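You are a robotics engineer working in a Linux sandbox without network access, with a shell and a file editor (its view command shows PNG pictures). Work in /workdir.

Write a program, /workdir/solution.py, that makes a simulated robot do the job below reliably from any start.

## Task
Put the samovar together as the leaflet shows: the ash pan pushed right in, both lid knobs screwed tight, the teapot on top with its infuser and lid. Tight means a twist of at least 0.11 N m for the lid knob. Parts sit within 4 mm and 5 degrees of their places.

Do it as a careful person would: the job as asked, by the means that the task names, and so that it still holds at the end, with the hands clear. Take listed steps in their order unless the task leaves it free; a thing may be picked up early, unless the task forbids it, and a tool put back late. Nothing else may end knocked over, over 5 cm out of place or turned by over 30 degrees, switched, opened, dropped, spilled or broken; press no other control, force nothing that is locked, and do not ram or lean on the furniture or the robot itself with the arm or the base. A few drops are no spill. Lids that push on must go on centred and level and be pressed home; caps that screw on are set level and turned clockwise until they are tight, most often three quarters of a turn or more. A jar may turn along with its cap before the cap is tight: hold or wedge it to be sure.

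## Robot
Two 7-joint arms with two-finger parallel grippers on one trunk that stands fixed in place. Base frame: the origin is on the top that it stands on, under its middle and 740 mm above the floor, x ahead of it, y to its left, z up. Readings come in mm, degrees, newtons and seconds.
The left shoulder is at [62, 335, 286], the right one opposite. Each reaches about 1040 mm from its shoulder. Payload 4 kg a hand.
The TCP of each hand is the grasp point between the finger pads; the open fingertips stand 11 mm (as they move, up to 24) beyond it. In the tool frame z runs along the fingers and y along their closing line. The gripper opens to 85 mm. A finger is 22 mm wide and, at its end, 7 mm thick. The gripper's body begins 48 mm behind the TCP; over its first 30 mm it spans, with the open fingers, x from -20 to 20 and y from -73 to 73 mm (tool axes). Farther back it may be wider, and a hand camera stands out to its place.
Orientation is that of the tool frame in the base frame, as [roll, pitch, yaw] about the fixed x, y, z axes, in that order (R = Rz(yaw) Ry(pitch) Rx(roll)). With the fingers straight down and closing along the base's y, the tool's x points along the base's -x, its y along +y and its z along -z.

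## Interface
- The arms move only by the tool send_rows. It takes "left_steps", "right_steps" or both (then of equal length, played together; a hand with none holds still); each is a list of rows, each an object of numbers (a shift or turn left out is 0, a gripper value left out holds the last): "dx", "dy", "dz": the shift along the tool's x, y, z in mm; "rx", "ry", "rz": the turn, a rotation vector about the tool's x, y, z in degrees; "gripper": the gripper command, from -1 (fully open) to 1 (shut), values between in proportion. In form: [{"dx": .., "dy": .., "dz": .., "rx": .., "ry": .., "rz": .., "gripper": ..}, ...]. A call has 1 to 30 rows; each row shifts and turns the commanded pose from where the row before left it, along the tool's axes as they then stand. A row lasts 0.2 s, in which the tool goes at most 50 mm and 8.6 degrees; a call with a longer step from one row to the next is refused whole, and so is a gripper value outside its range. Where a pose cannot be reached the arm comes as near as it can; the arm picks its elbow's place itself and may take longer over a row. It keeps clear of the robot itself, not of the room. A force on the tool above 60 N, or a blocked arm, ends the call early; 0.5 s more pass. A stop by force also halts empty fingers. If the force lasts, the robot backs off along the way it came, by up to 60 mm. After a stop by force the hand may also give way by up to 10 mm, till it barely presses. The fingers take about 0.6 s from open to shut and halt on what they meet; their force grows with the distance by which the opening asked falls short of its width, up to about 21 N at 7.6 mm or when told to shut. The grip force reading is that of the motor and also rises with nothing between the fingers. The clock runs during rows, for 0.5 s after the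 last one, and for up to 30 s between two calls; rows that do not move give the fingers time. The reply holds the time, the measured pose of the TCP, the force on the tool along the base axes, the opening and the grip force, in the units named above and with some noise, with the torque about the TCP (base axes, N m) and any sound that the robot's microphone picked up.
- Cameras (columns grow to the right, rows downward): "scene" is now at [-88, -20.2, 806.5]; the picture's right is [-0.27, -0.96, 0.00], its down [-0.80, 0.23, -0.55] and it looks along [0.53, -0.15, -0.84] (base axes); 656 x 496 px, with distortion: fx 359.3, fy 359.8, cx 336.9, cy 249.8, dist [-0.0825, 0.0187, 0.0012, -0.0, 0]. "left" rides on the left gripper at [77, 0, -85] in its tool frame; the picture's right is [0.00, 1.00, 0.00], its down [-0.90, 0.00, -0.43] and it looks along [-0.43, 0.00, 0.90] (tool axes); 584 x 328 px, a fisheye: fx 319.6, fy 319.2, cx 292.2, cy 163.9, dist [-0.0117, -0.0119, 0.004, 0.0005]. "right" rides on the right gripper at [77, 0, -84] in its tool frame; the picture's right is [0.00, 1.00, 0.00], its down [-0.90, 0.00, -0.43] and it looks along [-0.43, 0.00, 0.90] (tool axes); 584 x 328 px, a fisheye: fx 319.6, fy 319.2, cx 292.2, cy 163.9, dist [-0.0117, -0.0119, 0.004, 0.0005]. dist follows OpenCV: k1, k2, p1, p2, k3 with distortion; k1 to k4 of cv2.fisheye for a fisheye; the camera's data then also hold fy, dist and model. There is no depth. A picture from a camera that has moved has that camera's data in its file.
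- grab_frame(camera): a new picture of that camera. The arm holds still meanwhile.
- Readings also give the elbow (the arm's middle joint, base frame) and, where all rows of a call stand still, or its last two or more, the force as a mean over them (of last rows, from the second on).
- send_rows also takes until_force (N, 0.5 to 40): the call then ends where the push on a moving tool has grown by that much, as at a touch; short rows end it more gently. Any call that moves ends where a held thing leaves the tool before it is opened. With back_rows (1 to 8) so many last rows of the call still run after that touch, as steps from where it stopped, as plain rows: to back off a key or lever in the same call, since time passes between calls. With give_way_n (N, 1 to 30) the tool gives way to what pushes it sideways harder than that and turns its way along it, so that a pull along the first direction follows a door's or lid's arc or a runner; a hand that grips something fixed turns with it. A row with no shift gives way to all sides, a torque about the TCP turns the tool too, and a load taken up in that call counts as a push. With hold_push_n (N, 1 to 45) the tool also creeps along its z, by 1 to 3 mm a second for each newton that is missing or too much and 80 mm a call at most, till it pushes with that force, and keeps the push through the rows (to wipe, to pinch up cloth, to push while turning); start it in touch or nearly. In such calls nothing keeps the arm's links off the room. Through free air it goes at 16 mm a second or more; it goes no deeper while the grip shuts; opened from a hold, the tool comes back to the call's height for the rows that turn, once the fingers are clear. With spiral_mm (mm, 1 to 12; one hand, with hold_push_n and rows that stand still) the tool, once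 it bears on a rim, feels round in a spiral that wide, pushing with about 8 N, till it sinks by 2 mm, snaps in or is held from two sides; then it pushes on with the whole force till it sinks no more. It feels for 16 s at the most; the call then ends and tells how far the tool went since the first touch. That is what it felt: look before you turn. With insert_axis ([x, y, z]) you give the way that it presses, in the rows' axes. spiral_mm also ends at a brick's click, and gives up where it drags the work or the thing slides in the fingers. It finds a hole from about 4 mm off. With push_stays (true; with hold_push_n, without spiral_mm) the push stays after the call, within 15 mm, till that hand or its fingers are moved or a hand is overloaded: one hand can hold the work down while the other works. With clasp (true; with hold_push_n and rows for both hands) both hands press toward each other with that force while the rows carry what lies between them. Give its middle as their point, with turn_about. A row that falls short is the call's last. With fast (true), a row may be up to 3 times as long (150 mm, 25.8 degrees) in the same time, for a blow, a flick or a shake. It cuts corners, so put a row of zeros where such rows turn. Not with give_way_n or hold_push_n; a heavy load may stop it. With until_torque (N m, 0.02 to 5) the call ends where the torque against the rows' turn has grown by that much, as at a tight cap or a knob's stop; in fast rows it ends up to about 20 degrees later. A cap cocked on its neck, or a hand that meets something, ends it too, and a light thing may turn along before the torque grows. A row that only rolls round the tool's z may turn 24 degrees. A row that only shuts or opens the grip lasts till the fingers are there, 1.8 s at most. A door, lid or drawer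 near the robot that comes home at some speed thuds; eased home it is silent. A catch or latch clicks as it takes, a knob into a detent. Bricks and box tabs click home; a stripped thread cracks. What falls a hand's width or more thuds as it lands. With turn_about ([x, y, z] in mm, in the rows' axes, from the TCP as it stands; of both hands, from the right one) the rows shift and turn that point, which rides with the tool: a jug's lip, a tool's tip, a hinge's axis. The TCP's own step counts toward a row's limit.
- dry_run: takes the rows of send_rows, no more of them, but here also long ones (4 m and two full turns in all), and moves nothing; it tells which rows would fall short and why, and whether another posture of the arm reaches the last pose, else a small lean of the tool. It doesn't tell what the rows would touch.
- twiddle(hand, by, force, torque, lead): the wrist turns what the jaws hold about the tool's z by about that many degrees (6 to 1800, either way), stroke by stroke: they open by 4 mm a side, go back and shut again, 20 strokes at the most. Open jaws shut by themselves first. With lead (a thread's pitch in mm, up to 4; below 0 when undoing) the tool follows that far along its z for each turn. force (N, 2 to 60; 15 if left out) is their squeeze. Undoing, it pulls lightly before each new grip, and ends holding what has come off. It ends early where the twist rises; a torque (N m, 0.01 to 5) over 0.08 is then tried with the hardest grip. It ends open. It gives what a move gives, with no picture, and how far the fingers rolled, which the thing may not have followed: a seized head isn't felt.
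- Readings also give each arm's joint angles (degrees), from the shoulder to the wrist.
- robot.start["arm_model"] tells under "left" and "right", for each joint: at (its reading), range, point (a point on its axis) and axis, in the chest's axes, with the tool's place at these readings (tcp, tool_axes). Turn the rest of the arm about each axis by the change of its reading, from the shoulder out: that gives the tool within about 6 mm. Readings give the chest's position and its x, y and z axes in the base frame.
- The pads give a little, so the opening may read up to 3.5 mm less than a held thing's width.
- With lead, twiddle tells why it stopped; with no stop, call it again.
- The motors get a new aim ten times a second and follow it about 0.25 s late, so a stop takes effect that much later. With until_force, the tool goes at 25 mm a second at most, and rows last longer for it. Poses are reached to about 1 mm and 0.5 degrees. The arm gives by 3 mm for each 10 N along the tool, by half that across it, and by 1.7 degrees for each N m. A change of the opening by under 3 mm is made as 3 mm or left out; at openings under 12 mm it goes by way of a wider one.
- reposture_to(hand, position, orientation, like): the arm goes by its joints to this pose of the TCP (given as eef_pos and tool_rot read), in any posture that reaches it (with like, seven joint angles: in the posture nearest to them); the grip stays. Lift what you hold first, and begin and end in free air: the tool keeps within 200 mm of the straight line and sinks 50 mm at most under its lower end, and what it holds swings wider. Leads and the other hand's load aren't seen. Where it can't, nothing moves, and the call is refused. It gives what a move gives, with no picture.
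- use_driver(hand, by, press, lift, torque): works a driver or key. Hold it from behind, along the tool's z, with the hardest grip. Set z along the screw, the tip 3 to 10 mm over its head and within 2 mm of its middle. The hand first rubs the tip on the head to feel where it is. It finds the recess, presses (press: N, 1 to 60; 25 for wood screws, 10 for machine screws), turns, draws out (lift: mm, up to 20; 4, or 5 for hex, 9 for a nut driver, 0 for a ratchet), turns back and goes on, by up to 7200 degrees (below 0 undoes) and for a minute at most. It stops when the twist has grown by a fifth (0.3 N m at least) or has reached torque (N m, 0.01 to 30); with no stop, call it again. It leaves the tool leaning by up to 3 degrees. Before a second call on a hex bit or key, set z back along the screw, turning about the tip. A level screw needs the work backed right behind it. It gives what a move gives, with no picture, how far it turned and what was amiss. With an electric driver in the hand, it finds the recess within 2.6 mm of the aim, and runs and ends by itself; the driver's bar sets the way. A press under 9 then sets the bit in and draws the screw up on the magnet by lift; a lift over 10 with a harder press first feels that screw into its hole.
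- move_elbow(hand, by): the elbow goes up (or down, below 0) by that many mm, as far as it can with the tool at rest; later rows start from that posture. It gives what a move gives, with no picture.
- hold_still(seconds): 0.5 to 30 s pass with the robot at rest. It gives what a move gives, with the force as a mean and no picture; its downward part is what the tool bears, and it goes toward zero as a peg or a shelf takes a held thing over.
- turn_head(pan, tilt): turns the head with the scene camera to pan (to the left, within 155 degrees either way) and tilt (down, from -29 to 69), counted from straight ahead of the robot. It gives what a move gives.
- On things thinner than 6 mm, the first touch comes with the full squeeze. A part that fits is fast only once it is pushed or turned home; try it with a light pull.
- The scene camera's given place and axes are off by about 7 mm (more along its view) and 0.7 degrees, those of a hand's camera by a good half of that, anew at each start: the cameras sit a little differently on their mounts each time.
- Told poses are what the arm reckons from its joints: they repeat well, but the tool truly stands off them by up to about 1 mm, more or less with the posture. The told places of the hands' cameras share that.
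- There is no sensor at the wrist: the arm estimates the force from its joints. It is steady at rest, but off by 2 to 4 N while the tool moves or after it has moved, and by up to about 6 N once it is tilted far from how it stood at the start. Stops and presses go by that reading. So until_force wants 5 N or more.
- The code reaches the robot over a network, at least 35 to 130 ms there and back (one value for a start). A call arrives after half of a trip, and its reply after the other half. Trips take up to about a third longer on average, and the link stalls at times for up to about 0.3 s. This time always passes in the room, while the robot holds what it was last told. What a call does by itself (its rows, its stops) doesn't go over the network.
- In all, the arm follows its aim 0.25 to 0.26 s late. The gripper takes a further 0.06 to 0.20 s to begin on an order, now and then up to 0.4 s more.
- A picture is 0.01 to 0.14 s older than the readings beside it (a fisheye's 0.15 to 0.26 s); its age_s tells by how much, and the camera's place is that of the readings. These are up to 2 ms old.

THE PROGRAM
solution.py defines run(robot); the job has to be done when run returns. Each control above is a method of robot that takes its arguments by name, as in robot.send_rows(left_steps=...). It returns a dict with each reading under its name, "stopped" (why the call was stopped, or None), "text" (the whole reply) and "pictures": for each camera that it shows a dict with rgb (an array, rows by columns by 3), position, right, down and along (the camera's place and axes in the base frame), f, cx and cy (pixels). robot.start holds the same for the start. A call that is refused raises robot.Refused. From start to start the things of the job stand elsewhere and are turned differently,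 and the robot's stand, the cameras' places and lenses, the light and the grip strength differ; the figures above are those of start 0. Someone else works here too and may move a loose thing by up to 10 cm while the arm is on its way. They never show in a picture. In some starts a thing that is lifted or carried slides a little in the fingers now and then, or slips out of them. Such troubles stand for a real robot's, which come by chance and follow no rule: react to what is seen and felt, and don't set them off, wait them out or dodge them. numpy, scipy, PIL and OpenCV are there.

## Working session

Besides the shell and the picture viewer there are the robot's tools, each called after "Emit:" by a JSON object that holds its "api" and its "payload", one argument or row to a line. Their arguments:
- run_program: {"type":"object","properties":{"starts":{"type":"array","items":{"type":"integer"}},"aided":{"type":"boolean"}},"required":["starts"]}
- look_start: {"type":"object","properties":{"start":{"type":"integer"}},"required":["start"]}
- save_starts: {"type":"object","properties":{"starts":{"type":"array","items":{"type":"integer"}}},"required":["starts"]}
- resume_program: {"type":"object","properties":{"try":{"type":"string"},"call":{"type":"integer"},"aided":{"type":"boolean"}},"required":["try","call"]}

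Start 0 reads:
time_s: 0.0
left_eef_pos: [542.8, 26.4, 301.6]
left_tool_rot: [180.0, 0.1, 179.9]
left_contact_force: [0.0, 0.0, 0.0]
left_wrist_torque: [0.0, 0.0, 0.0]
left_opening: 85.2
left_grasp_force: 0.1
left_joint angles: [23.3, 39.0, -20.1, 53.6, 12.6, 89.1, 140.6]
left_elbow: [304.1, 231.0, 614.0]
right_eef_pos: [438.0, -487.7, 303.3]
right_tool_rot: [180.0, 0.0, -180.0]
right_contact_force: [0.0, 0.0, 0.0]
right_wrist_torque: [0.0, 0.0, 0.0]
right_opening: 85.2
right_grasp_force: 0.0
right_joint angles: [13.7, 17.8, 49.5, 91.5, -13.8, 77.0, -142.3]
right_elbow: [191.1, -306.1, 685.1]
chest position: [0.0, -0.0, 285.8]
chest axes: [[1.0, 0.0, 0.0], [0.0, 1.0, 0.0], [0.0, 0.0, 1.0]]
head pan, tilt: [-15.7, 56.7]
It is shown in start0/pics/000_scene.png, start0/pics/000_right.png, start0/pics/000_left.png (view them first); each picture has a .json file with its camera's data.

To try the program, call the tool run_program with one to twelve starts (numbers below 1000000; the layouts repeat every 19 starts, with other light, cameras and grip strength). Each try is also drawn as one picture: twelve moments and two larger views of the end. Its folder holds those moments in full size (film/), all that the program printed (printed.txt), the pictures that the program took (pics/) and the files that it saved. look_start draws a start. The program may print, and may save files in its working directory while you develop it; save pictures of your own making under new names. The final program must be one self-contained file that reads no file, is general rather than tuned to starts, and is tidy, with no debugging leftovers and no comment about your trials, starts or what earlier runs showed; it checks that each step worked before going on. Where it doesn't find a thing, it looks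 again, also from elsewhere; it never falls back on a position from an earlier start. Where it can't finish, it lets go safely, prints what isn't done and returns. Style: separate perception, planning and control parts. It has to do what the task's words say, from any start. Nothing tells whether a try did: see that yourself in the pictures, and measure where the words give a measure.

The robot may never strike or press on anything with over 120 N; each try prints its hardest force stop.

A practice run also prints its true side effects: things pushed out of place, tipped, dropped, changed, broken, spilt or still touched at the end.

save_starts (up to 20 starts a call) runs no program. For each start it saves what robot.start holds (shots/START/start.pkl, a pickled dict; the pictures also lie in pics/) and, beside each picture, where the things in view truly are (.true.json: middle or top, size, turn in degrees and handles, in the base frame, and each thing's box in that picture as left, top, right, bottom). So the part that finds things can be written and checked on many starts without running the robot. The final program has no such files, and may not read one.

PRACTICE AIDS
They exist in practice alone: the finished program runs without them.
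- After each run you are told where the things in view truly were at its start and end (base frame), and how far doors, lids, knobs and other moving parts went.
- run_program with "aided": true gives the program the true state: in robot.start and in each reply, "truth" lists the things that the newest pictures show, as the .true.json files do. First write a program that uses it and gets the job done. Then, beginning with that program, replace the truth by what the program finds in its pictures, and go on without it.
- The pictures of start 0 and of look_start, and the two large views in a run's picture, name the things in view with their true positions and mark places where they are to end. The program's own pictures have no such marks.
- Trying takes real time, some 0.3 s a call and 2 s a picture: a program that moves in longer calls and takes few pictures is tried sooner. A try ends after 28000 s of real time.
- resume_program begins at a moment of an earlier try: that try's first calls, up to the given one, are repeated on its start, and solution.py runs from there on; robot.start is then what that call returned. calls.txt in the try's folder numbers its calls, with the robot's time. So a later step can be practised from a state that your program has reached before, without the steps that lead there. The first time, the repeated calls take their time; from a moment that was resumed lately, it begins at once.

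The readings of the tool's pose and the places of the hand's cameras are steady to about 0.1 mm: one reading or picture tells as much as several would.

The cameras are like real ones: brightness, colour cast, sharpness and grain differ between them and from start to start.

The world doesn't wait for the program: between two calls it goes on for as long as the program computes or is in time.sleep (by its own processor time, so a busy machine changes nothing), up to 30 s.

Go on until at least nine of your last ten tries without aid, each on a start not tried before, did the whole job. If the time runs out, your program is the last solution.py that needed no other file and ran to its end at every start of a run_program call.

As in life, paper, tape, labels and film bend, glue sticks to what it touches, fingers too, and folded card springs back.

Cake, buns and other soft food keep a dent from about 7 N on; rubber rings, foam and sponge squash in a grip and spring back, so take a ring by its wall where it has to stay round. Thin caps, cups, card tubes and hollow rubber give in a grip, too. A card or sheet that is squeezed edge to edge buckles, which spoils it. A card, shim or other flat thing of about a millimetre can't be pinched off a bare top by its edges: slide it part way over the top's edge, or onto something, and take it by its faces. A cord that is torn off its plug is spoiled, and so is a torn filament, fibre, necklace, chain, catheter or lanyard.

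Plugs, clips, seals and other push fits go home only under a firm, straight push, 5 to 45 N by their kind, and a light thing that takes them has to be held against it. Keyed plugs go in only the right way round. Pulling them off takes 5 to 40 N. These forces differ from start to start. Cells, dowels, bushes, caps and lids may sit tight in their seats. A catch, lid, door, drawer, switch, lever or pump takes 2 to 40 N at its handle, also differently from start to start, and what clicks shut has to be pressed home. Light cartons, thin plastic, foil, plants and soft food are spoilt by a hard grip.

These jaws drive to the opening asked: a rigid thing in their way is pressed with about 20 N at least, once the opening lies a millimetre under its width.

```bash
cd /workdir; ls -laR . | head -100; cat start0/pics/*.json; nproc; free -g; python3 -c "import cv2, scipy, numpy; print(cv2.__version__, scipy.__version__, numpy.__version__)"; python3 --version
```

```text
.:
total 16
drwxr-xr-x  4 agent agent 4096 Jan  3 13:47 .
drwxr-xr-x 22 root  root  4096 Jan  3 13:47 ..
drwxr-xr-x  2 agent agent 4096 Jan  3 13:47 pics
drwxr-xr-x  3 agent agent 4096 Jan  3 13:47 start0

./pics:
total 8
drwxr-xr-x 2 agent agent 4096 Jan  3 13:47 .
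drwxr-xr-x 4 agent agent 4096 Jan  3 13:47 ..

./start0:
total 12
drwxr-xr-x 3 agent agent 4096 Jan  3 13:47 .
drwxr-xr-x 4 agent agent 4096 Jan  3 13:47 ..
drwxr-xr-x 2 agent agent 4096 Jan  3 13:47 pics

./start0/pics:
total 1044
drwxr-xr-x 2 agent agent   4096 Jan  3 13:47 .
drwxr-xr-x 3 agent agent   4096 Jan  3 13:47 ..
-rw-r--r-- 1 agent agent    265 Jan  1  1970 000_left.json
-rw-r--r-- 1 agent agent 267483 Jan  1  1970 000_left.png
-rw-r--r-- 1 agent agent    265 Jan  1  1970 000_right.json
-rw-r--r-- 1 agent agent 270844 Jan  1  1970 000_right.png
-rw-r--r-- 1 agent agent    271 Jan  1  1970 000_scene.json
-rw-r--r-- 1 agent agent 502919 Jan  1  1970 000_scene.png
{"position": [466.2, 26.4, 386.4], "right": [0.0021, 1.0, 0.0003], "down": [0.903, -0.002, 0.4297], "along": [0.4297, -0.0006, -0.903], "f": 319.6, "cx": 292.2, "cy": 163.9, "fy": 319.2, "dist": [-0.0117, -0.0119, 0.004, 0.0005], "model": "fisheye", "age_s": 0.165}{"position": [361.6, -487.8, 387.6], "right": [0.0003, 1.0, 0.0001], "down": [0.903, -0.0004, 0.4296], "along": [0.4296, -0.0, -0.903], "f": 319.6, "cx": 292.2, "cy": 163.9, "fy": 319.2, "dist": [-0.0117, -0.0119, 0.004, 0.0005], "model": "fisheye", "age_s": 0.193}{"position": [-88.0, -20.2, 806.5], "right": [-0.2705, -0.9627, 0.0], "down": [-0.8047, 0.2261, -0.549], "along": [0.5285, -0.1485, -0.8358], "f": 359.3, "cx": 336.9, "cy": 249.8, "fy": 359.8, "dist": [-0.0825, 0.0187, 0.0012, -0.0, 0], "model": "radial", "age_s": 0.066}2
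               total        used        free      shared  buff/cache   available
Mem:               3           0           3           0           0           3
Swap:              0           0           0
4.12.0 1.16.1 2.3.5
Python 3.13.15
```

View /workdir/start0/pics/000_scene.png

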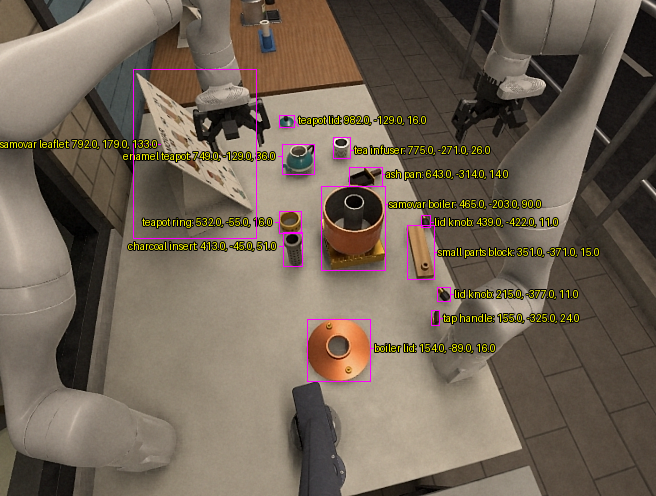

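View /workdir/start0/pics/000_right.png

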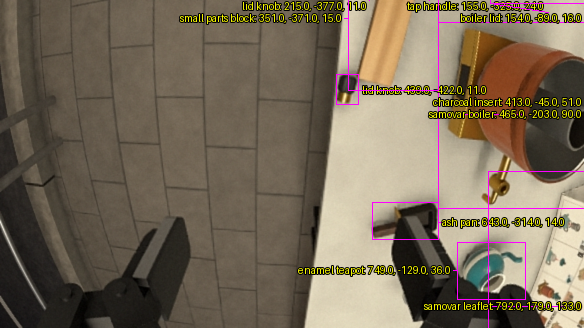

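View /workdir/start0/pics/000_left.png

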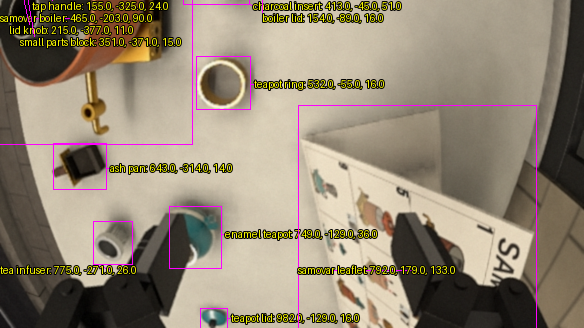

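Emit:
{"api": "save_starts", "payload": {
  "starts": [0,1,2,3,4,5,6,7,8,9,10,11,12,13,14,15,16,17,18]
}}

```text
shots/0: start.pkl, pics/000_scene.true.json, pics/000_right.true.json, pics/000_left.true.json
shots/1: start.pkl, pics/000_scene.true.json, pics/000_right.true.json, pics/000_left.true.json
shots/2: start.pkl, pics/000_scene.true.json, pics/000_right.true.json, pics/000_left.true.json
shots/3: start.pkl, pics/000_scene.true.json, pics/000_right.true.json, pics/000_left.true.json
shots/4: start.pkl, pics/000_scene.true.json, pics/000_right.true.json, pics/000_left.true.json
shots/5: start.pkl, pics/000_scene.true.json, pics/000_right.true.json, pics/000_left.true.json
shots/6: start.pkl, pics/000_scene.true.json, pics/000_right.true.json, pics/000_left.true.json
shots/7: start.pkl, pics/000_scene.true.json, pics/000_right.true.json, pics/000_left.true.json
shots/8: start.pkl, pics/000_scene.true.json, pics/000_right.true.json, pics/000_left.true.json
shots/9: start.pkl, pics/000_scene.true.json, pics/000_right.true.json, pics/000_left.true.json
shots/10: start.pkl, pics/000_scene.true.json, pics/000_right.true.json, pics/000_left.true.json
shots/11: start.pkl, pics/000_scene.true.json, pics/000_right.true.json, pics/000_left.true.json
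shots/12: start.pkl, pics/000_scene.true.json, pics/000_right.true.json, pics/000_left.true.json
shots/13: start.pkl, pics/000_scene.true.json, pics/000_right.true.json, pics/000_left.true.json
shots/14: start.pkl, pics/000_scene.true.json, pics/000_right.true.json, pics/000_left.true.json
shots/15: start.pkl, pics/000_scene.true.json, pics/000_right.true.json, pics/000_left.true.json
shots/16: start.pkl, pics/000_scene.true.json, pics/000_right.true.json, pics/000_left.true.json
shots/17: start.pkl, pics/000_scene.true.json, pics/000_right.true.json, pics/000_left.true.json
shots/18: start.pkl, pics/000_scene.true.json, pics/000_right.true.json, pics/000_left.true.json
```

Emit:
{"api": "look_start", "payload": {
  "start": 1
}}

```text
time_s: 0.0
left_eef_pos: [542.4, -33.1, 313.4]
left_tool_rot: [-180.0, 0.0, 180.0]
left_contact_force: [0.0, 0.0, 0.0]
left_wrist_torque: [0.0, 0.0, 0.0]
left_opening: 85.0
left_grasp_force: 0.1
left_joint angles: [37.0, 43.8, 0.4, 40.1, -0.3, 96.1, 143.3]
left_elbow: [296.2, 158.9, 590.0]
right_eef_pos: [479.5, -514.1, 312.1]
right_tool_rot: [-180.0, 0.1, 180.0]
right_contact_force: [0.0, 0.0, 0.0]
right_wrist_torque: [0.0, 0.0, 0.0]
right_opening: 85.0
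right_grasp_force: 0.0
right_joint angles: [1.3, 22.9, 38.4, 80.9, -14.2, 81.0, -143.0]
right_elbow: [226.9, -333.0, 672.0]
chest position: [0.0, 0.3, 285.8]
chest axes: [[1.0, -0.0002, 0.0], [0.0002, 1.0, 0.0], [0.0, 0.0, 1.0]]
head pan, tilt: [-14.9, 56.6]
pictures: runs/002_start1/pics/000_scene.png, runs/002_start1/pics/000_right.png, runs/002_start1/pics/000_left.png
```

```bash
cd /workdir; ls -R shots/0 runs; cat shots/0/pics/000_scene.true.json; echo; python3 -c "
import pickle
s=pickle.load(open('shots/0/start.pkl','rb'))
for k,v in s.items():
    if k=='pictures':
        for c,p in v.items(): print(c,{a:(b if a!='rgb' else b.shape) for a,b in p.items()})
    else: print(k,':',v)
"
```

```text
runs:
002_start1

runs/002_start1:
pics

runs/002_start1/pics:
000_left.json
000_left.png
000_right.json
000_right.png
000_scene.json
000_scene.png

shots/0:
pics
start.pkl

shots/0/pics:
000_left.json
000_left.png
000_left.true.json
000_right.json
000_right.png
000_right.true.json
000_scene.json
000_scene.png
000_scene.true.json
{"time_s": 0.0, "things": [{"name": "samovar boiler", "centre": [465.0, -203.0, 90.0], "size": [229.0, 144.0, 180.0], "yaw": 177.0, "tilt": 0, "foot_top_z": [0.0, 180.0], "box": [321, 186, 385, 270]}, {"name": "ash pan", "centre": [643.0, -314.0, 14.0], "size": [58.0, 105.0, 28.0], "yaw": 13.0, "tilt": 0, "foot_top_z": [0.0, 28.0], "box": [349, 167, 382, 186]}, {"name": "tap handle", "centre": [155.0, -325.0, 24.0], "size": [16.0, 30.0, 47.0], "yaw": 70.0, "tilt": 0, "foot_top_z": [0.0, 47.0], "box": [431, 310, 439, 325]}, {"name": "charcoal insert", "centre": [413.0, -45.0, 51.0], "size": [45.0, 45.0, 102.0], "yaw": -145.0, "tilt": 0, "foot_top_z": [0.0, 102.0], "box": [283, 232, 302, 266]}, {"name": "boiler lid", "centre": [154.0, -89.0, 16.0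], "size": [144.0, 144.0, 32.0], "yaw": 8.0, "tilt": 0, "foot_top_z": [0.0, 32.0], "box": [307, 319, 370, 381]}, {"name": "teapot ring", "centre": [532.0, -55.0, 16.0], "size": [58.0, 58.0, 32.0], "yaw": -26.0, "tilt": 0, "foot_top_z": [0.0, 32.0], "box": [279, 211, 301, 233]}, {"name": "enamel teapot", "centre": [749.0, -129.0, 36.0], "size": [146.0, 80.0, 72.0], "yaw": -53.0, "tilt": 0, "foot_top_z": [0.0, 72.0], "box": [282, 144, 314, 174]}, {"name": "tea infuser", "centre": [775.0, -271.0, 26.0], "size": [52.0, 52.0, 51.0], "yaw": -114.0, "tilt": 0, "foot_top_z": [0.0, 51.0], "box": [333, 137, 350, 158]}, {"name": "teapot lid", "centre": [982.0, -129.0, 16.0], "size": [52.0, 52.0, 31.0], "yaw": -6.0, "tilt": 0, "foot_top_z": [0.0, 31.0], "box": [279, 115, 294, 127]}, {"name": "lid knob", "centre": [215.0, -377.0, 11.0], "size": [22.0, 22.0, 33.0], "yaw": 14.0, "tilt": 90, "foot_top_z": [0.0, 22.0], "box": [437, 287, 450, 301]}, {"name": "lid knob", "centre": [439.0, -422.0, 11.0], "size": [22.0, 22.0, 33.0], "yaw": -11.0, "tilt": 90, "foot_top_z": [0.0, 22.0], "box": [421, 215, 430, 227]}, {"name": "small parts block", "centre": [351.0, -371.0, 15.0], "size": [160.0, 44.0, 30.0], "yaw": -12.0, "tilt": 0, "foot_top_z": [0.0, 30.0], "box": [407, 225, 434, 279]}, {"name": "samovar leaflet", "centre": [792.0, 179.0, 133.0], "size": [420.0, 193.0, 265.0], "yaw": 13.0, "tilt": 0, "foot_top_z": [0.0, 265.0], "box": [133, 69, 256, 238]}]}
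stopped : None
text : time_s: 0.0
left_eef_pos: [542.8, 26.4, 301.6]
left_tool_rot: [180.0, 0.1, 179.9]
left_contact_force: [0.0, 0.0, 0.0]
left_wrist_torque: [0.0, 0.0, 0.0]
left_opening: 85.2
left_grasp_force: 0.1
left_joint angles: [23.3, 39.0, -20.1, 53.6, 12.6, 89.1, 140.6]
left_elbow: [304.1, 231.0, 614.0]
right_eef_pos: [438.0, -487.7, 303.3]
right_tool_rot: [180.0, 0.0, -180.0]
right_contact_force: [0.0, 0.0, 0.0]
right_wrist_torque: [0.0, 0.0, 0.0]
right_opening: 85.2
right_grasp_force: 0.0
right_joint angles: [13.7, 17.8, 49.5, 91.5, -13.8, 77.0, -142.3]
right_elbow: [191.1, -306.1, 685.1]
chest position: [0.0, -0.0, 285.8]
chest axes: [[1.0, 0.0, 0.0], [0.0, 1.0, 0.0], [0.0, 0.0, 1.0]]
head pan, tilt: [-15.7, 56.7]
time_s : 0.0
left_eef_pos : [542.8, 26.4, 301.6]
left_tool_rot : [180.0, 0.1, 179.9]
left_contact_force : [0.0, 0.0, 0.0]
left_wrist_torque : [0.0, 0.0, 0.0]
left_opening : 85.2
left_grasp_force : 0.1
left_joint angles : [23.3, 39.0, -20.1, 53.6, 12.6, 89.1, 140.6]
left_elbow : [304.1, 231.0, 614.0]
right_eef_pos : [438.0, -487.7, 303.3]
right_tool_rot : [180.0, 0.0, -180.0]
right_contact_force : [0.0, 0.0, 0.0]
right_wrist_torque : [0.0, 0.0, 0.0]
right_opening : 85.2
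right_grasp_force : 0.0
right_joint angles : [13.7, 17.8, 49.5, 91.5, -13.8, 77.0, -142.3]
right_elbow : [191.1, -306.1, 685.1]
chest position : [0.0, -0.0, 285.8]
chest axes : [[1.0, 0.0, 0.0], [0.0, 1.0, 0.0], [0.0, 0.0, 1.0]]
head pan, tilt : [-15.7, 56.7]
scene {'position': array([-88. , -20.2, 806.5]), 'right': array([-0.2705, -0.9627,  0.    ]), 'down': array([-0.8047,  0.2261, -0.549 ]), 'along': array([ 0.5285, -0.1485, -0.8358]), 'f': 359.3, 'cx': 336.9, 'cy': 249.8, 'fy': 359.8, 'dist': array([-0.0825,  0.0187,  0.0012, -0.    ,  0.    ]), 'model': 'radial', 'age_s': 0.066, 'rgb': (496, 656, 3)}
right {'position': array([ 361.6, -487.8,  387.6]), 'right': array([3.e-04, 1.e+00, 1.e-04]), 'down': array([ 9.030e-01, -4.000e-04,  4.296e-01]), 'along': array([ 0.4296, -0.    , -0.903 ]), 'f': 319.6, 'cx': 292.2, 'cy': 163.9, 'fy': 319.2, 'dist': array([-0.0117, -0.0119,  0.004 ,  0.0005]), 'model': 'fisheye', 'age_s': 0.193, 'rgb': (328, 584, 3)}
left {'position': array([466.2,  26.4, 386.4]), 'right': array([2.1e-03, 1.0e+00, 3.0e-04]), 'down': array([ 0.903 , -0.002 ,  0.4297]), 'along': array([ 4.297e-01, -6.000e-04, -9.030e-01]), 'f': 319.6, 'cx': 292.2, 'cy': 163.9, 'fy': 319.2, 'dist': array([-0.0117, -0.0119,  0.004 ,  0.0005]), 'model': 'fisheye', 'age_s': 0.165, 'rgb': (328, 584, 3)}
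arm_model : {'left': {'at': [23.34, 39.01, -20.15, 53.59, 12.56, 89.13, 140.62], 'range': [[-175.0, 175.0], [-126.0, 126.0], [-175.0, 175.0], [2.0, 145.0], [-175.0, 175.0], [-117.0, 117.0], [-175.0, 175.0]], 'point': [[60.0, 330.0, -128.3], [62.1, 334.9, 0.0], [186.3, 288.3, 163.5], [303.9, 231.0, 328.3], [460.9, 93.8, 326.7], [542.6, 26.4, 325.2], [542.7, 26.3, 157.7]], 'axis': [[0.0, 0.0, -1.0], [0.3962, 0.9181, 0.0], [0.578, -0.2494, 0.777], [0.6177, 0.7559, -0.2168], [0.7722, -0.6352, -0.0144], [0.6352, 0.7723, 0.0006], [0.0009, 0.0, -1.0]], 'slides': [False, False, False, False, False, False, False], 'tcp': [542.8, 26.3, 15.7], 'tool_axes': [[-1.0, 0.001, -0.0009], [0.001, 1.0, 0.0], [0.0009, 0.0, -1.0]]}, 'right': {'at': [13.67, 17.82, 49.54, 91.53, -13.82, 77.0, -142.33], 'range': [[-175.0, 175.0], [-126.0, 126.0], [-175.0, 175.0], [2.0, 145.0], [-175.0, 175.0], [-117.0, 117.0], [-175.0, 175.0]], 'point': [[60.0, -330.0, -128.3], [61.3, -335.2, 0.0], [125.3, -326.2, 200.3], [191.4, -305.9, 399.1], [355.8, -424.8, 350.9], [437.7, -487.7, 327.2], [437.9, -487.7, 159.8]], 'axis': [[0.0, 0.0, 1.0], [-0.2362, 0.9717, 0.0], [-0.2974, -0.0723, -0.952], [0.5505, 0.8017, -0.2329], [-0.7718, 0.595, 0.224], [0.6105, 0.792, -0.0001], [-0.0007, 0.0006, 1.0]], 'slides': [False, False, False, False, False, False, False], 'tcp': [438.0, -487.7, 17.7], 'tool_axes': [[-1.0, -0.0007, -0.0007], [-0.0007, 1.0, -0.0006], [0.0007, -0.0006, -1.0]]}}
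```

View /workdir/runs/002_start1/pics/000_scene.png

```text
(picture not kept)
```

```bash
cd /workdir; python3 -c "
import json,pickle
from collections import defaultdict
D=defaultdict(list)
for s in range(19):
    seen={}
    for c in ['scene','left','right']:
        for t in json.load(open(f'shots/{s}/pics/000_{c}.true.json'))['things']:
            seen[(t['name'],tuple(t['centre']))]=t
    for t in seen.values(): D[t['name']].append((s,t))
for n,l in D.items():
    print(n)
    for s,t in l: print('  ',s,t['centre'],t['size'],t['yaw'],t['tilt'],{k:v for k,v in t.items() if k not in ('name','centre','size','yaw','tilt','box','foot_top_z')})
for s in range(19):
    st=pickle.load(open(f'shots/{s}/start.pkl','rb'))
    print(s,st['left_eef_pos'],st['right_eef_pos'],st['chest position'],st['head pan, tilt'],st['pictures']['scene']['position'],st['pictures']['scene']['f'],st['pictures']['left']['f'],st['pictures']['left']['rgb'].shape,st['pictures']['scene']['rgb'].shape)
"
python3 -c "
import cv2,numpy as np
ims=[cv2.imread(f'/workdir/shots/{s}/pics/000_scene.png') for s in range(19)]
ims=[cv2.resize(i,(656,496)) for i in ims]
ims+= [ims[0]*0]*5
for k in range(4):
    a=ims[k*6:k*6+6]
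    cv2.imwrite(f'/workdir/pics/m{k}.png',np.vstack([np.hstack(a[:3]),np.hstack(a[3:])]))
"
```

```text
samovar boiler
   0 [465.0, -203.0, 90.0] [229.0, 144.0, 180.0] 177.0 0 {}
   1 [505.0, -115.0, 90.0] [229.0, 144.0, 180.0] -90.0 0 {}
   2 [259.0, 102.0, 90.0] [229.0, 144.0, 180.0] 33.0 0 {}
   3 [326.0, 169.0, 90.0] [229.0, 144.0, 180.0] -50.0 0 {}
   4 [325.0, 202.0, 90.0] [229.0, 144.0, 180.0] 46.0 0 {}
   5 [369.0, 15.0, 90.0] [229.0, 144.0, 180.0] -73.0 0 {}
   6 [160.0, 114.0, 90.0] [229.0, 144.0, 180.0] 13.0 0 {}
   7 [396.0, 111.0, 90.0] [229.0, 144.0, 180.0] -136.0 0 {}
   8 [324.0, 82.0, 90.0] [229.0, 144.0, 180.0] 41.0 0 {}
   9 [305.0, 43.0, 90.0] [229.0, 144.0, 180.0] -69.0 0 {}
   10 [388.0, 167.0, 90.0] [229.0, 144.0, 180.0] 55.0 0 {}
   11 [421.0, 38.0, 90.0] [229.0, 144.0, 180.0] 139.0 0 {}
   12 [363.0, 177.0, 90.0] [229.0, 144.0, 180.0] -47.0 0 {}
   13 [479.0, 126.0, 90.0] [229.0, 144.0, 180.0] 4.0 0 {}
   14 [304.0, 195.0, 90.0] [229.0, 144.0, 180.0] 48.0 0 {}
   15 [239.0, 234.0, 90.0] [229.0, 144.0, 180.0] -40.0 0 {}
   16 [272.0, 172.0, 90.0] [229.0, 144.0, 180.0] 141.0 0 {}
   17 [359.0, 243.0, 90.0] [229.0, 144.0, 180.0] 66.0 0 {}
   18 [257.0, 139.0, 90.0] [229.0, 144.0, 180.0] 13.0 0 {}
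ash pan
   0 [643.0, -314.0, 14.0] [58.0, 105.0, 28.0] 13.0 0 {}
   1 [588.0, -300.0, 14.0] [58.0, 105.0, 28.0] 2.0 0 {}
   2 [594.0, 43.0, 14.0] [58.0, 105.0, 28.0] 97.0 0 {}
   3 [579.0, 186.0, 14.0] [58.0, 105.0, 28.0] 94.0 0 {}
   4 [580.0, 89.0, 14.0] [58.0, 105.0, 28.0] -125.0 0 {}
   5 [427.0, -182.0, 14.0] [58.0, 105.0, 28.0] -46.0 0 {}
   6 [469.0, 111.0, 14.0] [58.0, 105.0, 28.0] -179.0 0 {}
   7 [628.0, 140.0, 14.0] [58.0, 105.0, 28.0] 49.0 0 {}
   8 [505.0, 77.0, 14.0] [58.0, 105.0, 28.0] -45.0 0 {}
   9 [541.0, 54.0, 14.0] [58.0, 105.0, 28.0] -82.0 0 {}
   10 [636.0, 157.0, 14.0] [58.0, 105.0, 28.0] 23.0 0 {}
   11 [504.0, 187.0, 14.0] [58.0, 105.0, 28.0] 28.0 0 {}
   12 [572.0, 60.0, 14.0] [58.0, 105.0, 28.0] 76.0 0 {}
   13 [443.0, 273.0, 14.0] [58.0, 105.0, 28.0] -62.0 0 {}
   14 [497.0, 165.0, 14.0] [58.0, 105.0, 28.0] 166.0 0 {}
   15 [517.0, 152.0, 14.0] [58.0, 105.0, 28.0] -88.0 0 {}
   16 [450.0, 226.0, 14.0] [58.0, 105.0, 28.0] -19.0 0 {}
   17 [583.0, 161.0, 14.0] [58.0, 105.0, 28.0] 133.0 0 {}
   18 [562.0, 116.0, 14.0] [58.0, 105.0, 28.0] 115.0 0 {}
tap handle
   0 [155.0, -325.0, 24.0] [16.0, 30.0, 47.0] 70.0 0 {}
   1 [357.0, -365.0, 24.0] [16.0, 30.0, 47.0] -137.0 0 {}
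   2 [274.0, -309.0, 24.0] [16.0, 30.0, 47.0] 130.0 0 {}
   3 [448.0, -163.0, 24.0] [16.0, 30.0, 47.0] 45.0 0 {}
   4 [220.0, -15.0, 24.0] [16.0, 30.0, 47.0] -149.0 0 {}
   5 [444.0, -320.0, 24.0] [16.0, 30.0, 47.0] 16.0 0 {}
   6 [420.0, -143.0, 24.0] [16.0, 30.0, 47.0] -103.0 0 {}
   7 [267.0, -232.0, 24.0] [16.0, 30.0, 47.0] -136.0 0 {}
   8 [333.0, -284.0, 24.0] [16.0, 30.0, 47.0] 103.0 0 {}
   9 [230.0, -86.0, 24.0] [16.0, 30.0, 47.0] 143.0 0 {}
   10 [536.0, 97.0, 24.0] [16.0, 30.0, 47.0] -161.0 0 {}
   11 [335.0, -107.0, 24.0] [16.0, 30.0, 47.0] 172.0 0 {}
   12 [236.0, 10.0, 24.0] [16.0, 30.0, 47.0] -7.0 0 {}
   13 [552.0, 253.0, 24.0] [16.0, 30.0, 47.0] 89.0 0 {}
   14 [304.0, -190.0, 24.0] [16.0, 30.0, 47.0] -176.0 0 {}
   15 [437.0, -73.0, 24.0] [16.0, 30.0, 47.0] 66.0 0 {}
   16 [474.0, 111.0, 24.0] [16.0, 30.0, 47.0] -25.0 0 {}
   17 [221.0, -175.0, 24.0] [16.0, 30.0, 47.0] 139.0 0 {}
   18 [353.0, -29.0, 24.0] [16.0, 30.0, 47.0] -120.0 0 {}
charcoal insert
   0 [413.0, -45.0, 51.0] [45.0, 45.0, 102.0] -145.0 0 {}
   1 [89.0, -217.0, 51.0] [45.0, 45.0, 102.0] 123.0 0 {}
   2 [465.0, -7.0, 51.0] [45.0, 45.0, 102.0] -38.0 0 {}
   3 [580.0, 2.0, 51.0] [45.0, 45.0, 102.0] -67.0 0 {}
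   4 [514.0, -49.0, 51.0] [45.0, 45.0, 102.0] -23.0 0 {}
   5 [233.0, -137.0, 51.0] [45.0, 45.0, 102.0] -169.0 0 {}
   6 [348.0, -12.0, 51.0] [45.0, 45.0, 102.0] 141.0 0 {}
   7 [306.0, 201.0, 51.0] [45.0, 45.0, 102.0] 58.0 0 {}
   8 [343.0, -86.0, 51.0] [45.0, 45.0, 102.0] 74.0 0 {}
   9 [413.0, -110.0, 51.0] [45.0, 45.0, 102.0] -40.0 0 {}
   10 [255.0, 53.0, 51.0] [45.0, 45.0, 102.0] -17.0 0 {}
   11 [172.0, 135.0, 51.0] [45.0, 45.0, 102.0] 79.0 0 {}
   12 [345.0, 22.0, 51.0] [45.0, 45.0, 102.0] 145.0 0 {}
   13 [718.0, 200.0, 51.0] [45.0, 45.0, 102.0] -165.0 0 {}
   14 [163.0, 289.0, 51.0] [45.0, 45.0, 102.0] 26.0 0 {}
   15 [356.0, 5.0, 51.0] [45.0, 45.0, 102.0] 12.0 0 {}
   16 [448.0, -14.0, 51.0] [45.0, 45.0, 102.0] -99.0 0 {}
   17 [147.0, 196.0, 51.0] [45.0, 45.0, 102.0] 177.0 0 {}
   18 [453.0, -158.0, 51.0] [45.0, 45.0, 102.0] 151.0 0 {}
boiler lid
   0 [154.0, -89.0, 16.0] [144.0, 144.0, 32.0] 8.0 0 {}
   1 [222.0, -46.0, 16.0] [144.0, 144.0, 32.0] -29.0 0 {}
   2 [108.0, -103.0, 16.0] [144.0, 144.0, 32.0] 140.0 0 {}
   3 [174.0, -60.0, 16.0] [144.0, 144.0, 32.0] -10.0 0 {}
   4 [138.0, -122.0, 16.0] [144.0, 144.0, 32.0] 56.0 0 {}
   5 [49.0, -173.0, 16.0] [144.0, 144.0, 32.0] 10.0 0 {}
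   6 [23.0, -180.0, 16.0] [144.0, 144.0, 32.0] 42.0 0 {}
   7 [153.0, -98.0, 16.0] [144.0, 144.0, 32.0] 78.0 0 {}
   8 [126.0, -138.0, 16.0] [144.0, 144.0, 32.0] -105.0 0 {}
   9 [73.0, -161.0, 16.0] [144.0, 144.0, 32.0] -48.0 0 {}
   10 [115.0, -106.0, 16.0] [144.0, 144.0, 32.0] -152.0 0 {}
   11 [106.0, -140.0, 16.0] [144.0, 144.0, 32.0] 112.0 0 {}
   12 [72.0, -139.0, 16.0] [144.0, 144.0, 32.0] -125.0 0 {}
   13 [895.0, 110.0, 16.0] [144.0, 144.0, 32.0] -143.0 0 {}
   14 [164.0, -38.0, 16.0] [144.0, 144.0, 32.0] -48.0 0 {}
   15 [164.0, 11.0, 16.0] [144.0, 144.0, 32.0] 44.0 0 {}
   16 [104.0, -140.0, 16.0] [144.0, 144.0, 32.0] -66.0 0 {}
   17 [164.0, -68.0, 16.0] [144.0, 144.0, 32.0] -48.0 0 {}
   18 [121.0, -73.0, 16.0] [144.0, 144.0, 32.0] 138.0 0 {}
teapot ring
   0 [532.0, -55.0, 16.0] [58.0, 58.0, 32.0] -26.0 0 {}
   1 [644.0, 61.0, 16.0] [58.0, 58.0, 32.0] 14.0 0 {}
   2 [508.0, 295.0, 16.0] [58.0, 58.0, 32.0] -137.0 0 {}
   3 [397.0, 334.0, 16.0] [58.0, 58.0, 32.0] -63.0 0 {}
   4 [714.0, 192.0, 16.0] [58.0, 58.0, 32.0] 125.0 0 {}
   5 [596.0, -266.0, 16.0] [58.0, 58.0, 32.0] 149.0 0 {}
   6 [602.0, 69.0, 16.0] [58.0, 58.0, 32.0] 63.0 0 {}
   7 [212.0, 183.0, 16.0] [58.0, 58.0, 32.0] -136.0 0 {}
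   8 [470.0, 252.0, 16.0] [58.0, 58.0, 32.0] -10.0 0 {}
   9 [518.0, 261.0, 16.0] [58.0, 58.0, 32.0] 18.0 0 {}
   10 [537.0, 321.0, 16.0] [58.0, 58.0, 32.0] -83.0 0 {}
   11 [258.0, 170.0, 16.0] [58.0, 58.0, 32.0] -177.0 0 {}
   12 [153.0, 192.0, 16.0] [58.0, 58.0, 32.0] -20.0 0 {}
   13 [285.0, 291.0, 16.0] [58.0, 58.0, 32.0] 91.0 0 {}
   14 [778.0, 384.0, 16.0] [58.0, 58.0, 32.0] -97.0 0 {}
   15 [475.0, 339.0, 16.0] [58.0, 58.0, 32.0] -88.0 0 {}
   16 [648.0, 210.0, 16.0] [58.0, 58.0, 32.0] 88.0 0 {}
   17 [462.0, 84.0, 16.0] [58.0, 58.0, 32.0] 148.0 0 {}
   18 [819.0, 297.0, 16.0] [58.0, 58.0, 32.0] 99.0 0 {}
enamel teapot
   0 [749.0, -129.0, 36.0] [146.0, 80.0, 72.0] -53.0 0 {}
   1 [840.0, -120.0, 36.0] [146.0, 80.0, 72.0] -168.0 0 {}
   2 [628.0, 424.0, 36.0] [146.0, 80.0, 72.0] -148.0 0 {}
   3 [592.0, 421.0, 36.0] [146.0, 80.0, 72.0] 142.0 0 {}
   4 [638.0, 438.0, 36.0] [146.0, 80.0, 72.0] 88.0 0 {}
   5 [837.0, -145.0, 36.0] [146.0, 80.0, 72.0] -44.0 0 {}
   6 [449.0, 283.0, 36.0] [146.0, 80.0, 72.0] 40.0 0 {}
   7 [585.0, 487.0, 36.0] [146.0, 80.0, 72.0] -2.0 0 {}
   8 [626.0, 421.0, 36.0] [146.0, 80.0, 72.0] 3.0 0 {}
   9 [725.0, 276.0, 36.0] [146.0, 80.0, 72.0] -99.0 0 {}
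   10 [635.0, 601.0, 36.0] [146.0, 80.0, 72.0] 62.0 0 {}
   11 [598.0, 431.0, 36.0] [146.0, 80.0, 72.0] 139.0 0 {}
   12 [511.0, 316.0, 36.0] [146.0, 80.0, 72.0] -49.0 0 {}
   13 [273.0, 58.0, 36.0] [146.0, 80.0, 72.0] 75.0 0 {}
   14 [455.0, 390.0, 36.0] [146.0, 80.0, 72.0] 56.0 0 {}
   15 [643.0, 455.0, 36.0] [146.0, 80.0, 72.0] -173.0 0 {}
   16 [502.0, 505.0, 36.0] [146.0, 80.0, 72.0] -124.0 0 {}
   17 [610.0, 513.0, 36.0] [146.0, 80.0, 72.0] 129.0 0 {}
   18 [522.0, 410.0, 36.0] [146.0, 80.0, 72.0] -149.0 0 {}
tea infuser
   0 [775.0, -271.0, 26.0] [52.0, 52.0, 51.0] -114.0 0 {}
   1 [644.0, -115.0, 26.0] [52.0, 52.0, 51.0] 94.0 0 {}
   2 [664.0, 152.0, 26.0] [52.0, 52.0, 51.0] -110.0 0 {}
   3 [654.0, 255.0, 26.0] [52.0, 52.0, 51.0] 46.0 0 {}
   4 [504.0, 315.0, 26.0] [52.0, 52.0, 51.0] 94.0 0 {}
   5 [699.0, -93.0, 26.0] [52.0, 52.0, 51.0] 2.0 0 {}
   6 [534.0, 198.0, 26.0] [52.0, 52.0, 51.0] 62.0 0 {}
   7 [603.0, 281.0, 26.0] [52.0, 52.0, 51.0] -14.0 0 {}
   8 [561.0, 171.0, 26.0] [52.0, 52.0, 51.0] -3.0 0 {}
   9 [695.0, 70.0, 26.0] [52.0, 52.0, 51.0] 148.0 0 {}
   10 [642.0, 443.0, 26.0] [52.0, 52.0, 51.0] 79.0 0 {}
   11 [647.0, 277.0, 26.0] [52.0, 52.0, 51.0] 170.0 0 {}
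   12 [564.0, 203.0, 26.0] [52.0, 52.0, 51.0] -136.0 0 {}
   13 [269.0, 197.0, 26.0] [52.0, 52.0, 51.0] -96.0 0 {}
   14 [557.0, 331.0, 26.0] [52.0, 52.0, 51.0] 159.0 0 {}
   15 [563.0, 273.0, 26.0] [52.0, 52.0, 51.0] 159.0 0 {}
   16 [612.0, 326.0, 26.0] [52.0, 52.0, 51.0] 108.0 0 {}
   17 [685.0, 306.0, 26.0] [52.0, 52.0, 51.0] 42.0 0 {}
   18 [603.0, 337.0, 26.0] [52.0, 52.0, 51.0] 147.0 0 {}
teapot lid
   0 [982.0, -129.0, 16.0] [52.0, 52.0, 31.0] -6.0 0 {}
   1 [784.0, -283.0, 16.0] [52.0, 52.0, 31.0] 149.0 0 {}
   2 [860.0, 164.0, 16.0] [52.0, 52.0, 31.0] 142.0 0 {}
   3 [520.0, 315.0, 16.0] [52.0, 52.0, 31.0] 166.0 0 {}
   4 [812.0, 306.0, 16.0] [52.0, 52.0, 31.0] 21.0 0 {}
   5 [700.0, -279.0, 16.0] [52.0, 52.0, 31.0] -56.0 0 {}
   6 [708.0, 309.0, 16.0] [52.0, 52.0, 31.0] -33.0 0 {}
   7 [837.0, 385.0, 16.0] [52.0, 52.0, 31.0] -161.0 0 {}
   8 [800.0, 300.0, 16.0] [52.0, 52.0, 31.0] 62.0 0 {}
   9 [825.0, 178.0, 16.0] [52.0, 52.0, 31.0] -142.0 0 {}
   10 [792.0, 409.0, 16.0] [52.0, 52.0, 31.0] -57.0 0 {}
   11 [816.0, 236.0, 16.0] [52.0, 52.0, 31.0] -3.0 0 {}
   12 [707.0, 425.0, 16.0] [52.0, 52.0, 31.0] 155.0 0 {}
   13 [156.0, 253.0, 16.0] [52.0, 52.0, 31.0] 0.0 0 {}
   14 [657.0, 325.0, 16.0] [52.0, 52.0, 31.0] 142.0 0 {}
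   15 [756.0, 323.0, 16.0] [52.0, 52.0, 31.0] -100.0 0 {}
   16 [749.0, 422.0, 16.0] [52.0, 52.0, 31.0] -145.0 0 {}
   17 [779.0, 511.0, 16.0] [52.0, 52.0, 31.0] -175.0 0 {}
   18 [671.0, 167.0, 16.0] [52.0, 52.0, 31.0] -134.0 0 {}
lid knob
   0 [215.0, -377.0, 11.0] [22.0, 22.0, 33.0] 14.0 90 {}
   0 [439.0, -422.0, 11.0] [22.0, 22.0, 33.0] -11.0 90 {}
   1 [182.0, -349.0, 11.0] [22.0, 22.0, 33.0] -71.0 90 {}
   1 [257.0, -255.0, 11.0] [22.0, 22.0, 33.0] -99.0 90 {}
   2 [379.0, -256.0, 11.0] [22.0, 22.0, 33.0] 162.0 90 {}
   2 [430.0, -156.0, 11.0] [22.0, 22.0, 33.0] -173.0 90 {}
   3 [358.0, -99.0, 11.0] [22.0, 22.0, 33.0] 56.0 90 {}
   3 [484.0, 8.0, 11.0] [22.0, 22.0, 33.0] 77.0 90 {}
   4 [352.0, 1.0, 27.0] [22.0, 22.0, 33.0] -95.0 90 {}
   4 [443.0, -16.0, 11.0] [22.0, 22.0, 33.0] 41.0 90 {}
   5 [224.0, -368.0, 11.0] [22.0, 22.0, 33.0] 173.0 90 {}
   5 [282.0, -374.0, 11.0] [22.0, 22.0, 33.0] -150.0 90 {}
   6 [219.0, -109.0, 27.0] [22.0, 22.0, 33.0] 98.0 90 {}
   6 [380.0, -234.0, 11.0] [22.0, 22.0, 33.0] 29.0 90 {}
   7 [448.0, -136.0, 11.0] [22.0, 22.0, 33.0] -119.0 90 {}
   7 [498.0, -30.0, 11.0] [22.0, 22.0, 33.0] -11.0 90 {}
   8 [361.0, -237.0, 11.0] [22.0, 22.0, 33.0] 159.0 90 {}
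   8 [485.0, -167.0, 11.0] [22.0, 22.0, 33.0] -70.0 90 {}
   9 [399.0, -244.0, 11.0] [22.0, 22.0, 33.0] 35.0 90 {}
   9 [514.0, -124.0, 11.0] [22.0, 22.0, 33.0] -64.0 90 {}
   10 [426.0, -138.0, 11.0] [22.0, 22.0, 33.0] -76.0 90 {}
   10 [476.0, -75.0, 11.0] [22.0, 22.0, 33.0] -92.0 90 {}
   11 [347.0, -255.0, 27.0] [22.0, 22.0, 33.0] -54.0 90 {}
   11 [475.0, -145.0, 11.0] [22.0, 22.0, 33.0] -115.0 90 {}
   12 [364.0, -248.0, 11.0] [22.0, 22.0, 33.0] -74.0 90 {}
   12 [398.0, -144.0, 11.0] [22.0, 22.0, 33.0] -40.0 90 {}
   13 [681.0, 435.0, 11.0] [22.0, 22.0, 33.0] 124.0 90 {}
   13 [620.0, 393.0, 11.0] [22.0, 22.0, 33.0] 110.0 90 {}
   14 [362.0, -120.0, 11.0] [22.0, 22.0, 33.0] 63.0 90 {}
   14 [390.0, 14.0, 11.0] [22.0, 22.0, 33.0] 21.0 90 {}
   15 [349.0, -162.0, 11.0] [22.0, 22.0, 33.0] 122.0 90 {}
   15 [472.0, -102.0, 11.0] [22.0, 22.0, 33.0] 12.0 90 {}
   16 [252.0, -46.0, 11.0] [22.0, 22.0, 33.0] -80.0 90 {}
   16 [345.0, 15.0, 11.0] [22.0, 22.0, 33.0] 156.0 90 {}
   17 [300.0, -59.0, 11.0] [22.0, 22.0, 33.0] 121.0 90 {}
   17 [423.0, -8.0, 11.0] [22.0, 22.0, 33.0] 142.0 90 {}
   18 [385.0, -246.0, 11.0] [22.0, 22.0, 33.0] 33.0 90 {}
   18 [398.0, -112.0, 33.0] [22.0, 22.0, 33.0] 37.0 0 {}
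small parts block
   0 [351.0, -371.0, 15.0] [160.0, 44.0, 30.0] -12.0 0 {}
   1 [269.0, -205.0, 15.0] [160.0, 44.0, 30.0] 21.0 0 {}
   2 [321.0, -212.0, 15.0] [160.0, 44.0, 30.0] 39.0 0 {}
   3 [409.0, -146.0, 15.0] [160.0, 44.0, 30.0] 48.0 0 {}
   4 [349.0, -13.0, 15.0] [160.0, 44.0, 30.0] 45.0 0 {}
   5 [213.0, -309.0, 15.0] [160.0, 44.0, 30.0] 4.0 0 {}
   6 [256.0, -114.0, 15.0] [160.0, 44.0, 30.0] 14.0 0 {}
   7 [379.0, -135.0, 15.0] [160.0, 44.0, 30.0] 48.0 0 {}
   8 [362.0, -171.0, 15.0] [160.0, 44.0, 30.0] 44.0 0 {}
   9 [338.0, -213.0, 15.0] [160.0, 44.0, 30.0] 39.0 0 {}
   10 [388.0, -103.0, 15.0] [160.0, 44.0, 30.0] 49.0 0 {}
   11 [356.0, -215.0, 15.0] [160.0, 44.0, 30.0] 57.0 0 {}
   12 [298.0, -198.0, 15.0] [160.0, 44.0, 30.0] 43.0 0 {}
   14 [317.0, -69.0, 15.0] [160.0, 44.0, 30.0] 58.0 0 {}
   15 [310.0, -134.0, 15.0] [160.0, 44.0, 30.0] 42.0 0 {}
   16 [317.0, -81.0, 15.0] [160.0, 44.0, 30.0] 50.0 0 {}
   17 [335.0, -99.0, 15.0] [160.0, 44.0, 30.0] 30.0 0 {}
   18 [351.0, -147.0, 15.0] [160.0, 44.0, 30.0] 37.0 0 {}
samovar leaflet
   0 [792.0, 179.0, 133.0] [420.0, 193.0, 265.0] 13.0 0 {}
   1 [751.0, 266.0, 133.0] [420.0, 193.0, 265.0] 4.0 0 {}
   2 [379.0, 507.0, 133.0] [420.0, 193.0, 265.0] 50.0 0 {}
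   3 [293.0, 567.0, 133.0] [420.0, 193.0, 265.0] 61.0 0 {}
   4 [398.0, 598.0, 133.0] [420.0, 193.0, 265.0] 51.0 0 {}
   5 [601.0, 294.0, 133.0] [420.0, 193.0, 265.0] 1.0 0 {}
   6 [374.0, 519.0, 133.0] [420.0, 193.0, 265.0] 40.0 0 {}
   7 [373.0, 596.0, 133.0] [420.0, 193.0, 265.0] 58.0 0 {}
   8 [341.0, 510.0, 133.0] [420.0, 193.0, 265.0] 48.0 0 {}
   9 [382.0, 481.0, 133.0] [420.0, 193.0, 265.0] 28.0 0 {}
   10 [366.0, 616.0, 133.0] [420.0, 193.0, 265.0] 58.0 0 {}
   11 [274.0, 537.0, 133.0] [420.0, 193.0, 265.0] 26.0 0 {}
   12 [360.0, 496.0, 133.0] [420.0, 193.0, 265.0] 43.0 0 {}
   13 [324.0, -190.0, 133.0] [420.0, 193.0, 265.0] -172.0 0 {}
   14 [223.0, 586.0, 133.0] [420.0, 193.0, 265.0] 48.0 0 {}
   15 [378.0, 578.0, 133.0] [420.0, 193.0, 265.0] 42.0 0 {}
   16 [251.0, 638.0, 133.0] [420.0, 193.0, 265.0] 59.0 0 {}
   17 [351.0, 615.0, 133.0] [420.0, 193.0, 265.0] 45.0 0 {}
   18 [293.0, 543.0, 133.0] [420.0, 193.0, 265.0] 44.0 0 {}
0 [542.8, 26.4, 301.6] [438.0, -487.7, 303.3] [0.0, -0.0, 285.8] [-15.7, 56.7] [-88.  -20.2 806.5] 359.3 319.6 (328, 584, 3) (496, 656, 3)
1 [542.4, -33.1, 313.4] [479.5, -514.1, 312.1] [0.0, 0.3, 285.8] [-14.9, 56.6] [-86.8 -19.5 805.2] 372.8 319.6 (328, 584, 3) (496, 656, 3)
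2 [406.5, 216.1, 307.0] [443.2, -121.9, 298.5] [0.3, -0.0, 285.8] [3.5, 60.8] [-90.4   4.3 801.4] 336.1 319.6 (328, 584, 3) (496, 656, 3)
3 [410.9, 356.1, 369.7] [372.5, -52.5, 388.7] [-0.1, -0.0, 285.9] [3.9, 63.7] [-94.3   4.5 797.9] 348.8 319.6 (328, 584, 3) (496, 656, 3)
4 [416.6, 349.2, 318.6] [375.9, -13.7, 331.0] [0.1, 0.2, 285.8] [11.6, 60.9] [-91.8  14.1 801.3] 337.8 319.6 (328, 584, 3) (496, 656, 3)
5 [543.3, -18.5, 289.2] [460.6, -513.1, 291.7] [0.1, 0.1, 286.0] [-22.7, 58.9] [-93.5 -27.9 803.7] 368.2 319.6 (328, 584, 3) (496, 656, 3)
6 [410.9, 207.0, 349.0] [430.2, -161.8, 309.7] [0.0, -0.1, 285.8] [-2.1, 64.1] [-94.7  -2.5 797.4] 316.3 319.6 (328, 584, 3) (496, 656, 3)
7 [444.5, 312.5, 284.5] [373.4, -45.0, 320.9] [0.1, 0.1, 285.7] [7.1, 59.7] [-89.4   8.7 802.7] 348.8 319.6 (328, 584, 3) (496, 656, 3)
8 [389.5, 245.3, 374.3] [498.6, -336.2, 244.5] [0.0, -0.1, 285.7] [1.1, 60.3] [-89.7   1.4 801.9] 333.0 319.6 (328, 584, 3) (496, 656, 3)
9 [397.1, 232.3, 368.6] [410.7, -207.6, 342.3] [-0.1, 0.2, 285.8] [-10.1, 59.3] [-89.5 -12.5 803.2] 340.3 319.6 (328, 584, 3) (496, 656, 3)
10 [455.8, 430.8, 303.0] [376.4, 1.7, 374.6] [-0.1, -0.0, 285.8] [8.4, 61.9] [-92.4  10.  799.9] 280.2 319.6 (328, 584, 3) (496, 656, 3)
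11 [385.3, 251.3, 317.7] [359.4, -110.8, 377.8] [-0.0, -0.1, 285.8] [-1.6, 61.2] [-90.8  -2.  800.8] 340.3 319.6 (328, 584, 3) (496, 656, 3)
12 [332.4, 317.1, 391.0] [498.6, -335.3, 244.1] [-0.1, 0.1, 285.8] [14.4, 66.0] [-99.2  15.6 795.3] 362.8 319.6 (328, 584, 3) (496, 656, 3)
13 [389.9, 378.8, 344.7] [376.2, 9.4, 335.1] [0.0, 0.1, 285.9] [8.5, 56.0] [-85.2  11.1 807.5] 280.4 319.6 (328, 584, 3) (496, 656, 3)
14 [486.8, 491.1, 356.4] [376.3, 5.3, 294.7] [0.0, 0.1, 285.7] [6.8, 60.0] [-89.8   8.3 802.4] 378.9 319.6 (328, 584, 3) (496, 656, 3)
15 [454.2, 415.7, 384.5] [535.5, -90.0, 286.8] [0.1, -0.0, 285.8] [24.3, 55.6] [-90.7  31.3 808. ] 326.1 319.6 (328, 584, 3) (496, 656, 3)
16 [448.1, 438.5, 373.3] [374.5, 37.5, 304.4] [0.1, -0.1, 285.8] [9.7, 63.0] [-94.   11.3 798.8] 331.8 319.6 (328, 584, 3) (496, 656, 3)
17 [470.5, 488.8, 301.7] [375.9, -16.8, 330.0] [-0.0, 0.0, 285.7] [11.0, 59.5] [-89.9  13.7 802.9] 347.6 319.6 (328, 584, 3) (496, 656, 3)
18 [506.1, 368.3, 296.1] [375.7, -23.3, 382.5] [0.0, -0.0, 285.9] [4.4, 61.2] [-91.1   5.3 800.8] 310.4 319.6 (328, 584, 3) (496, 656, 3)
```

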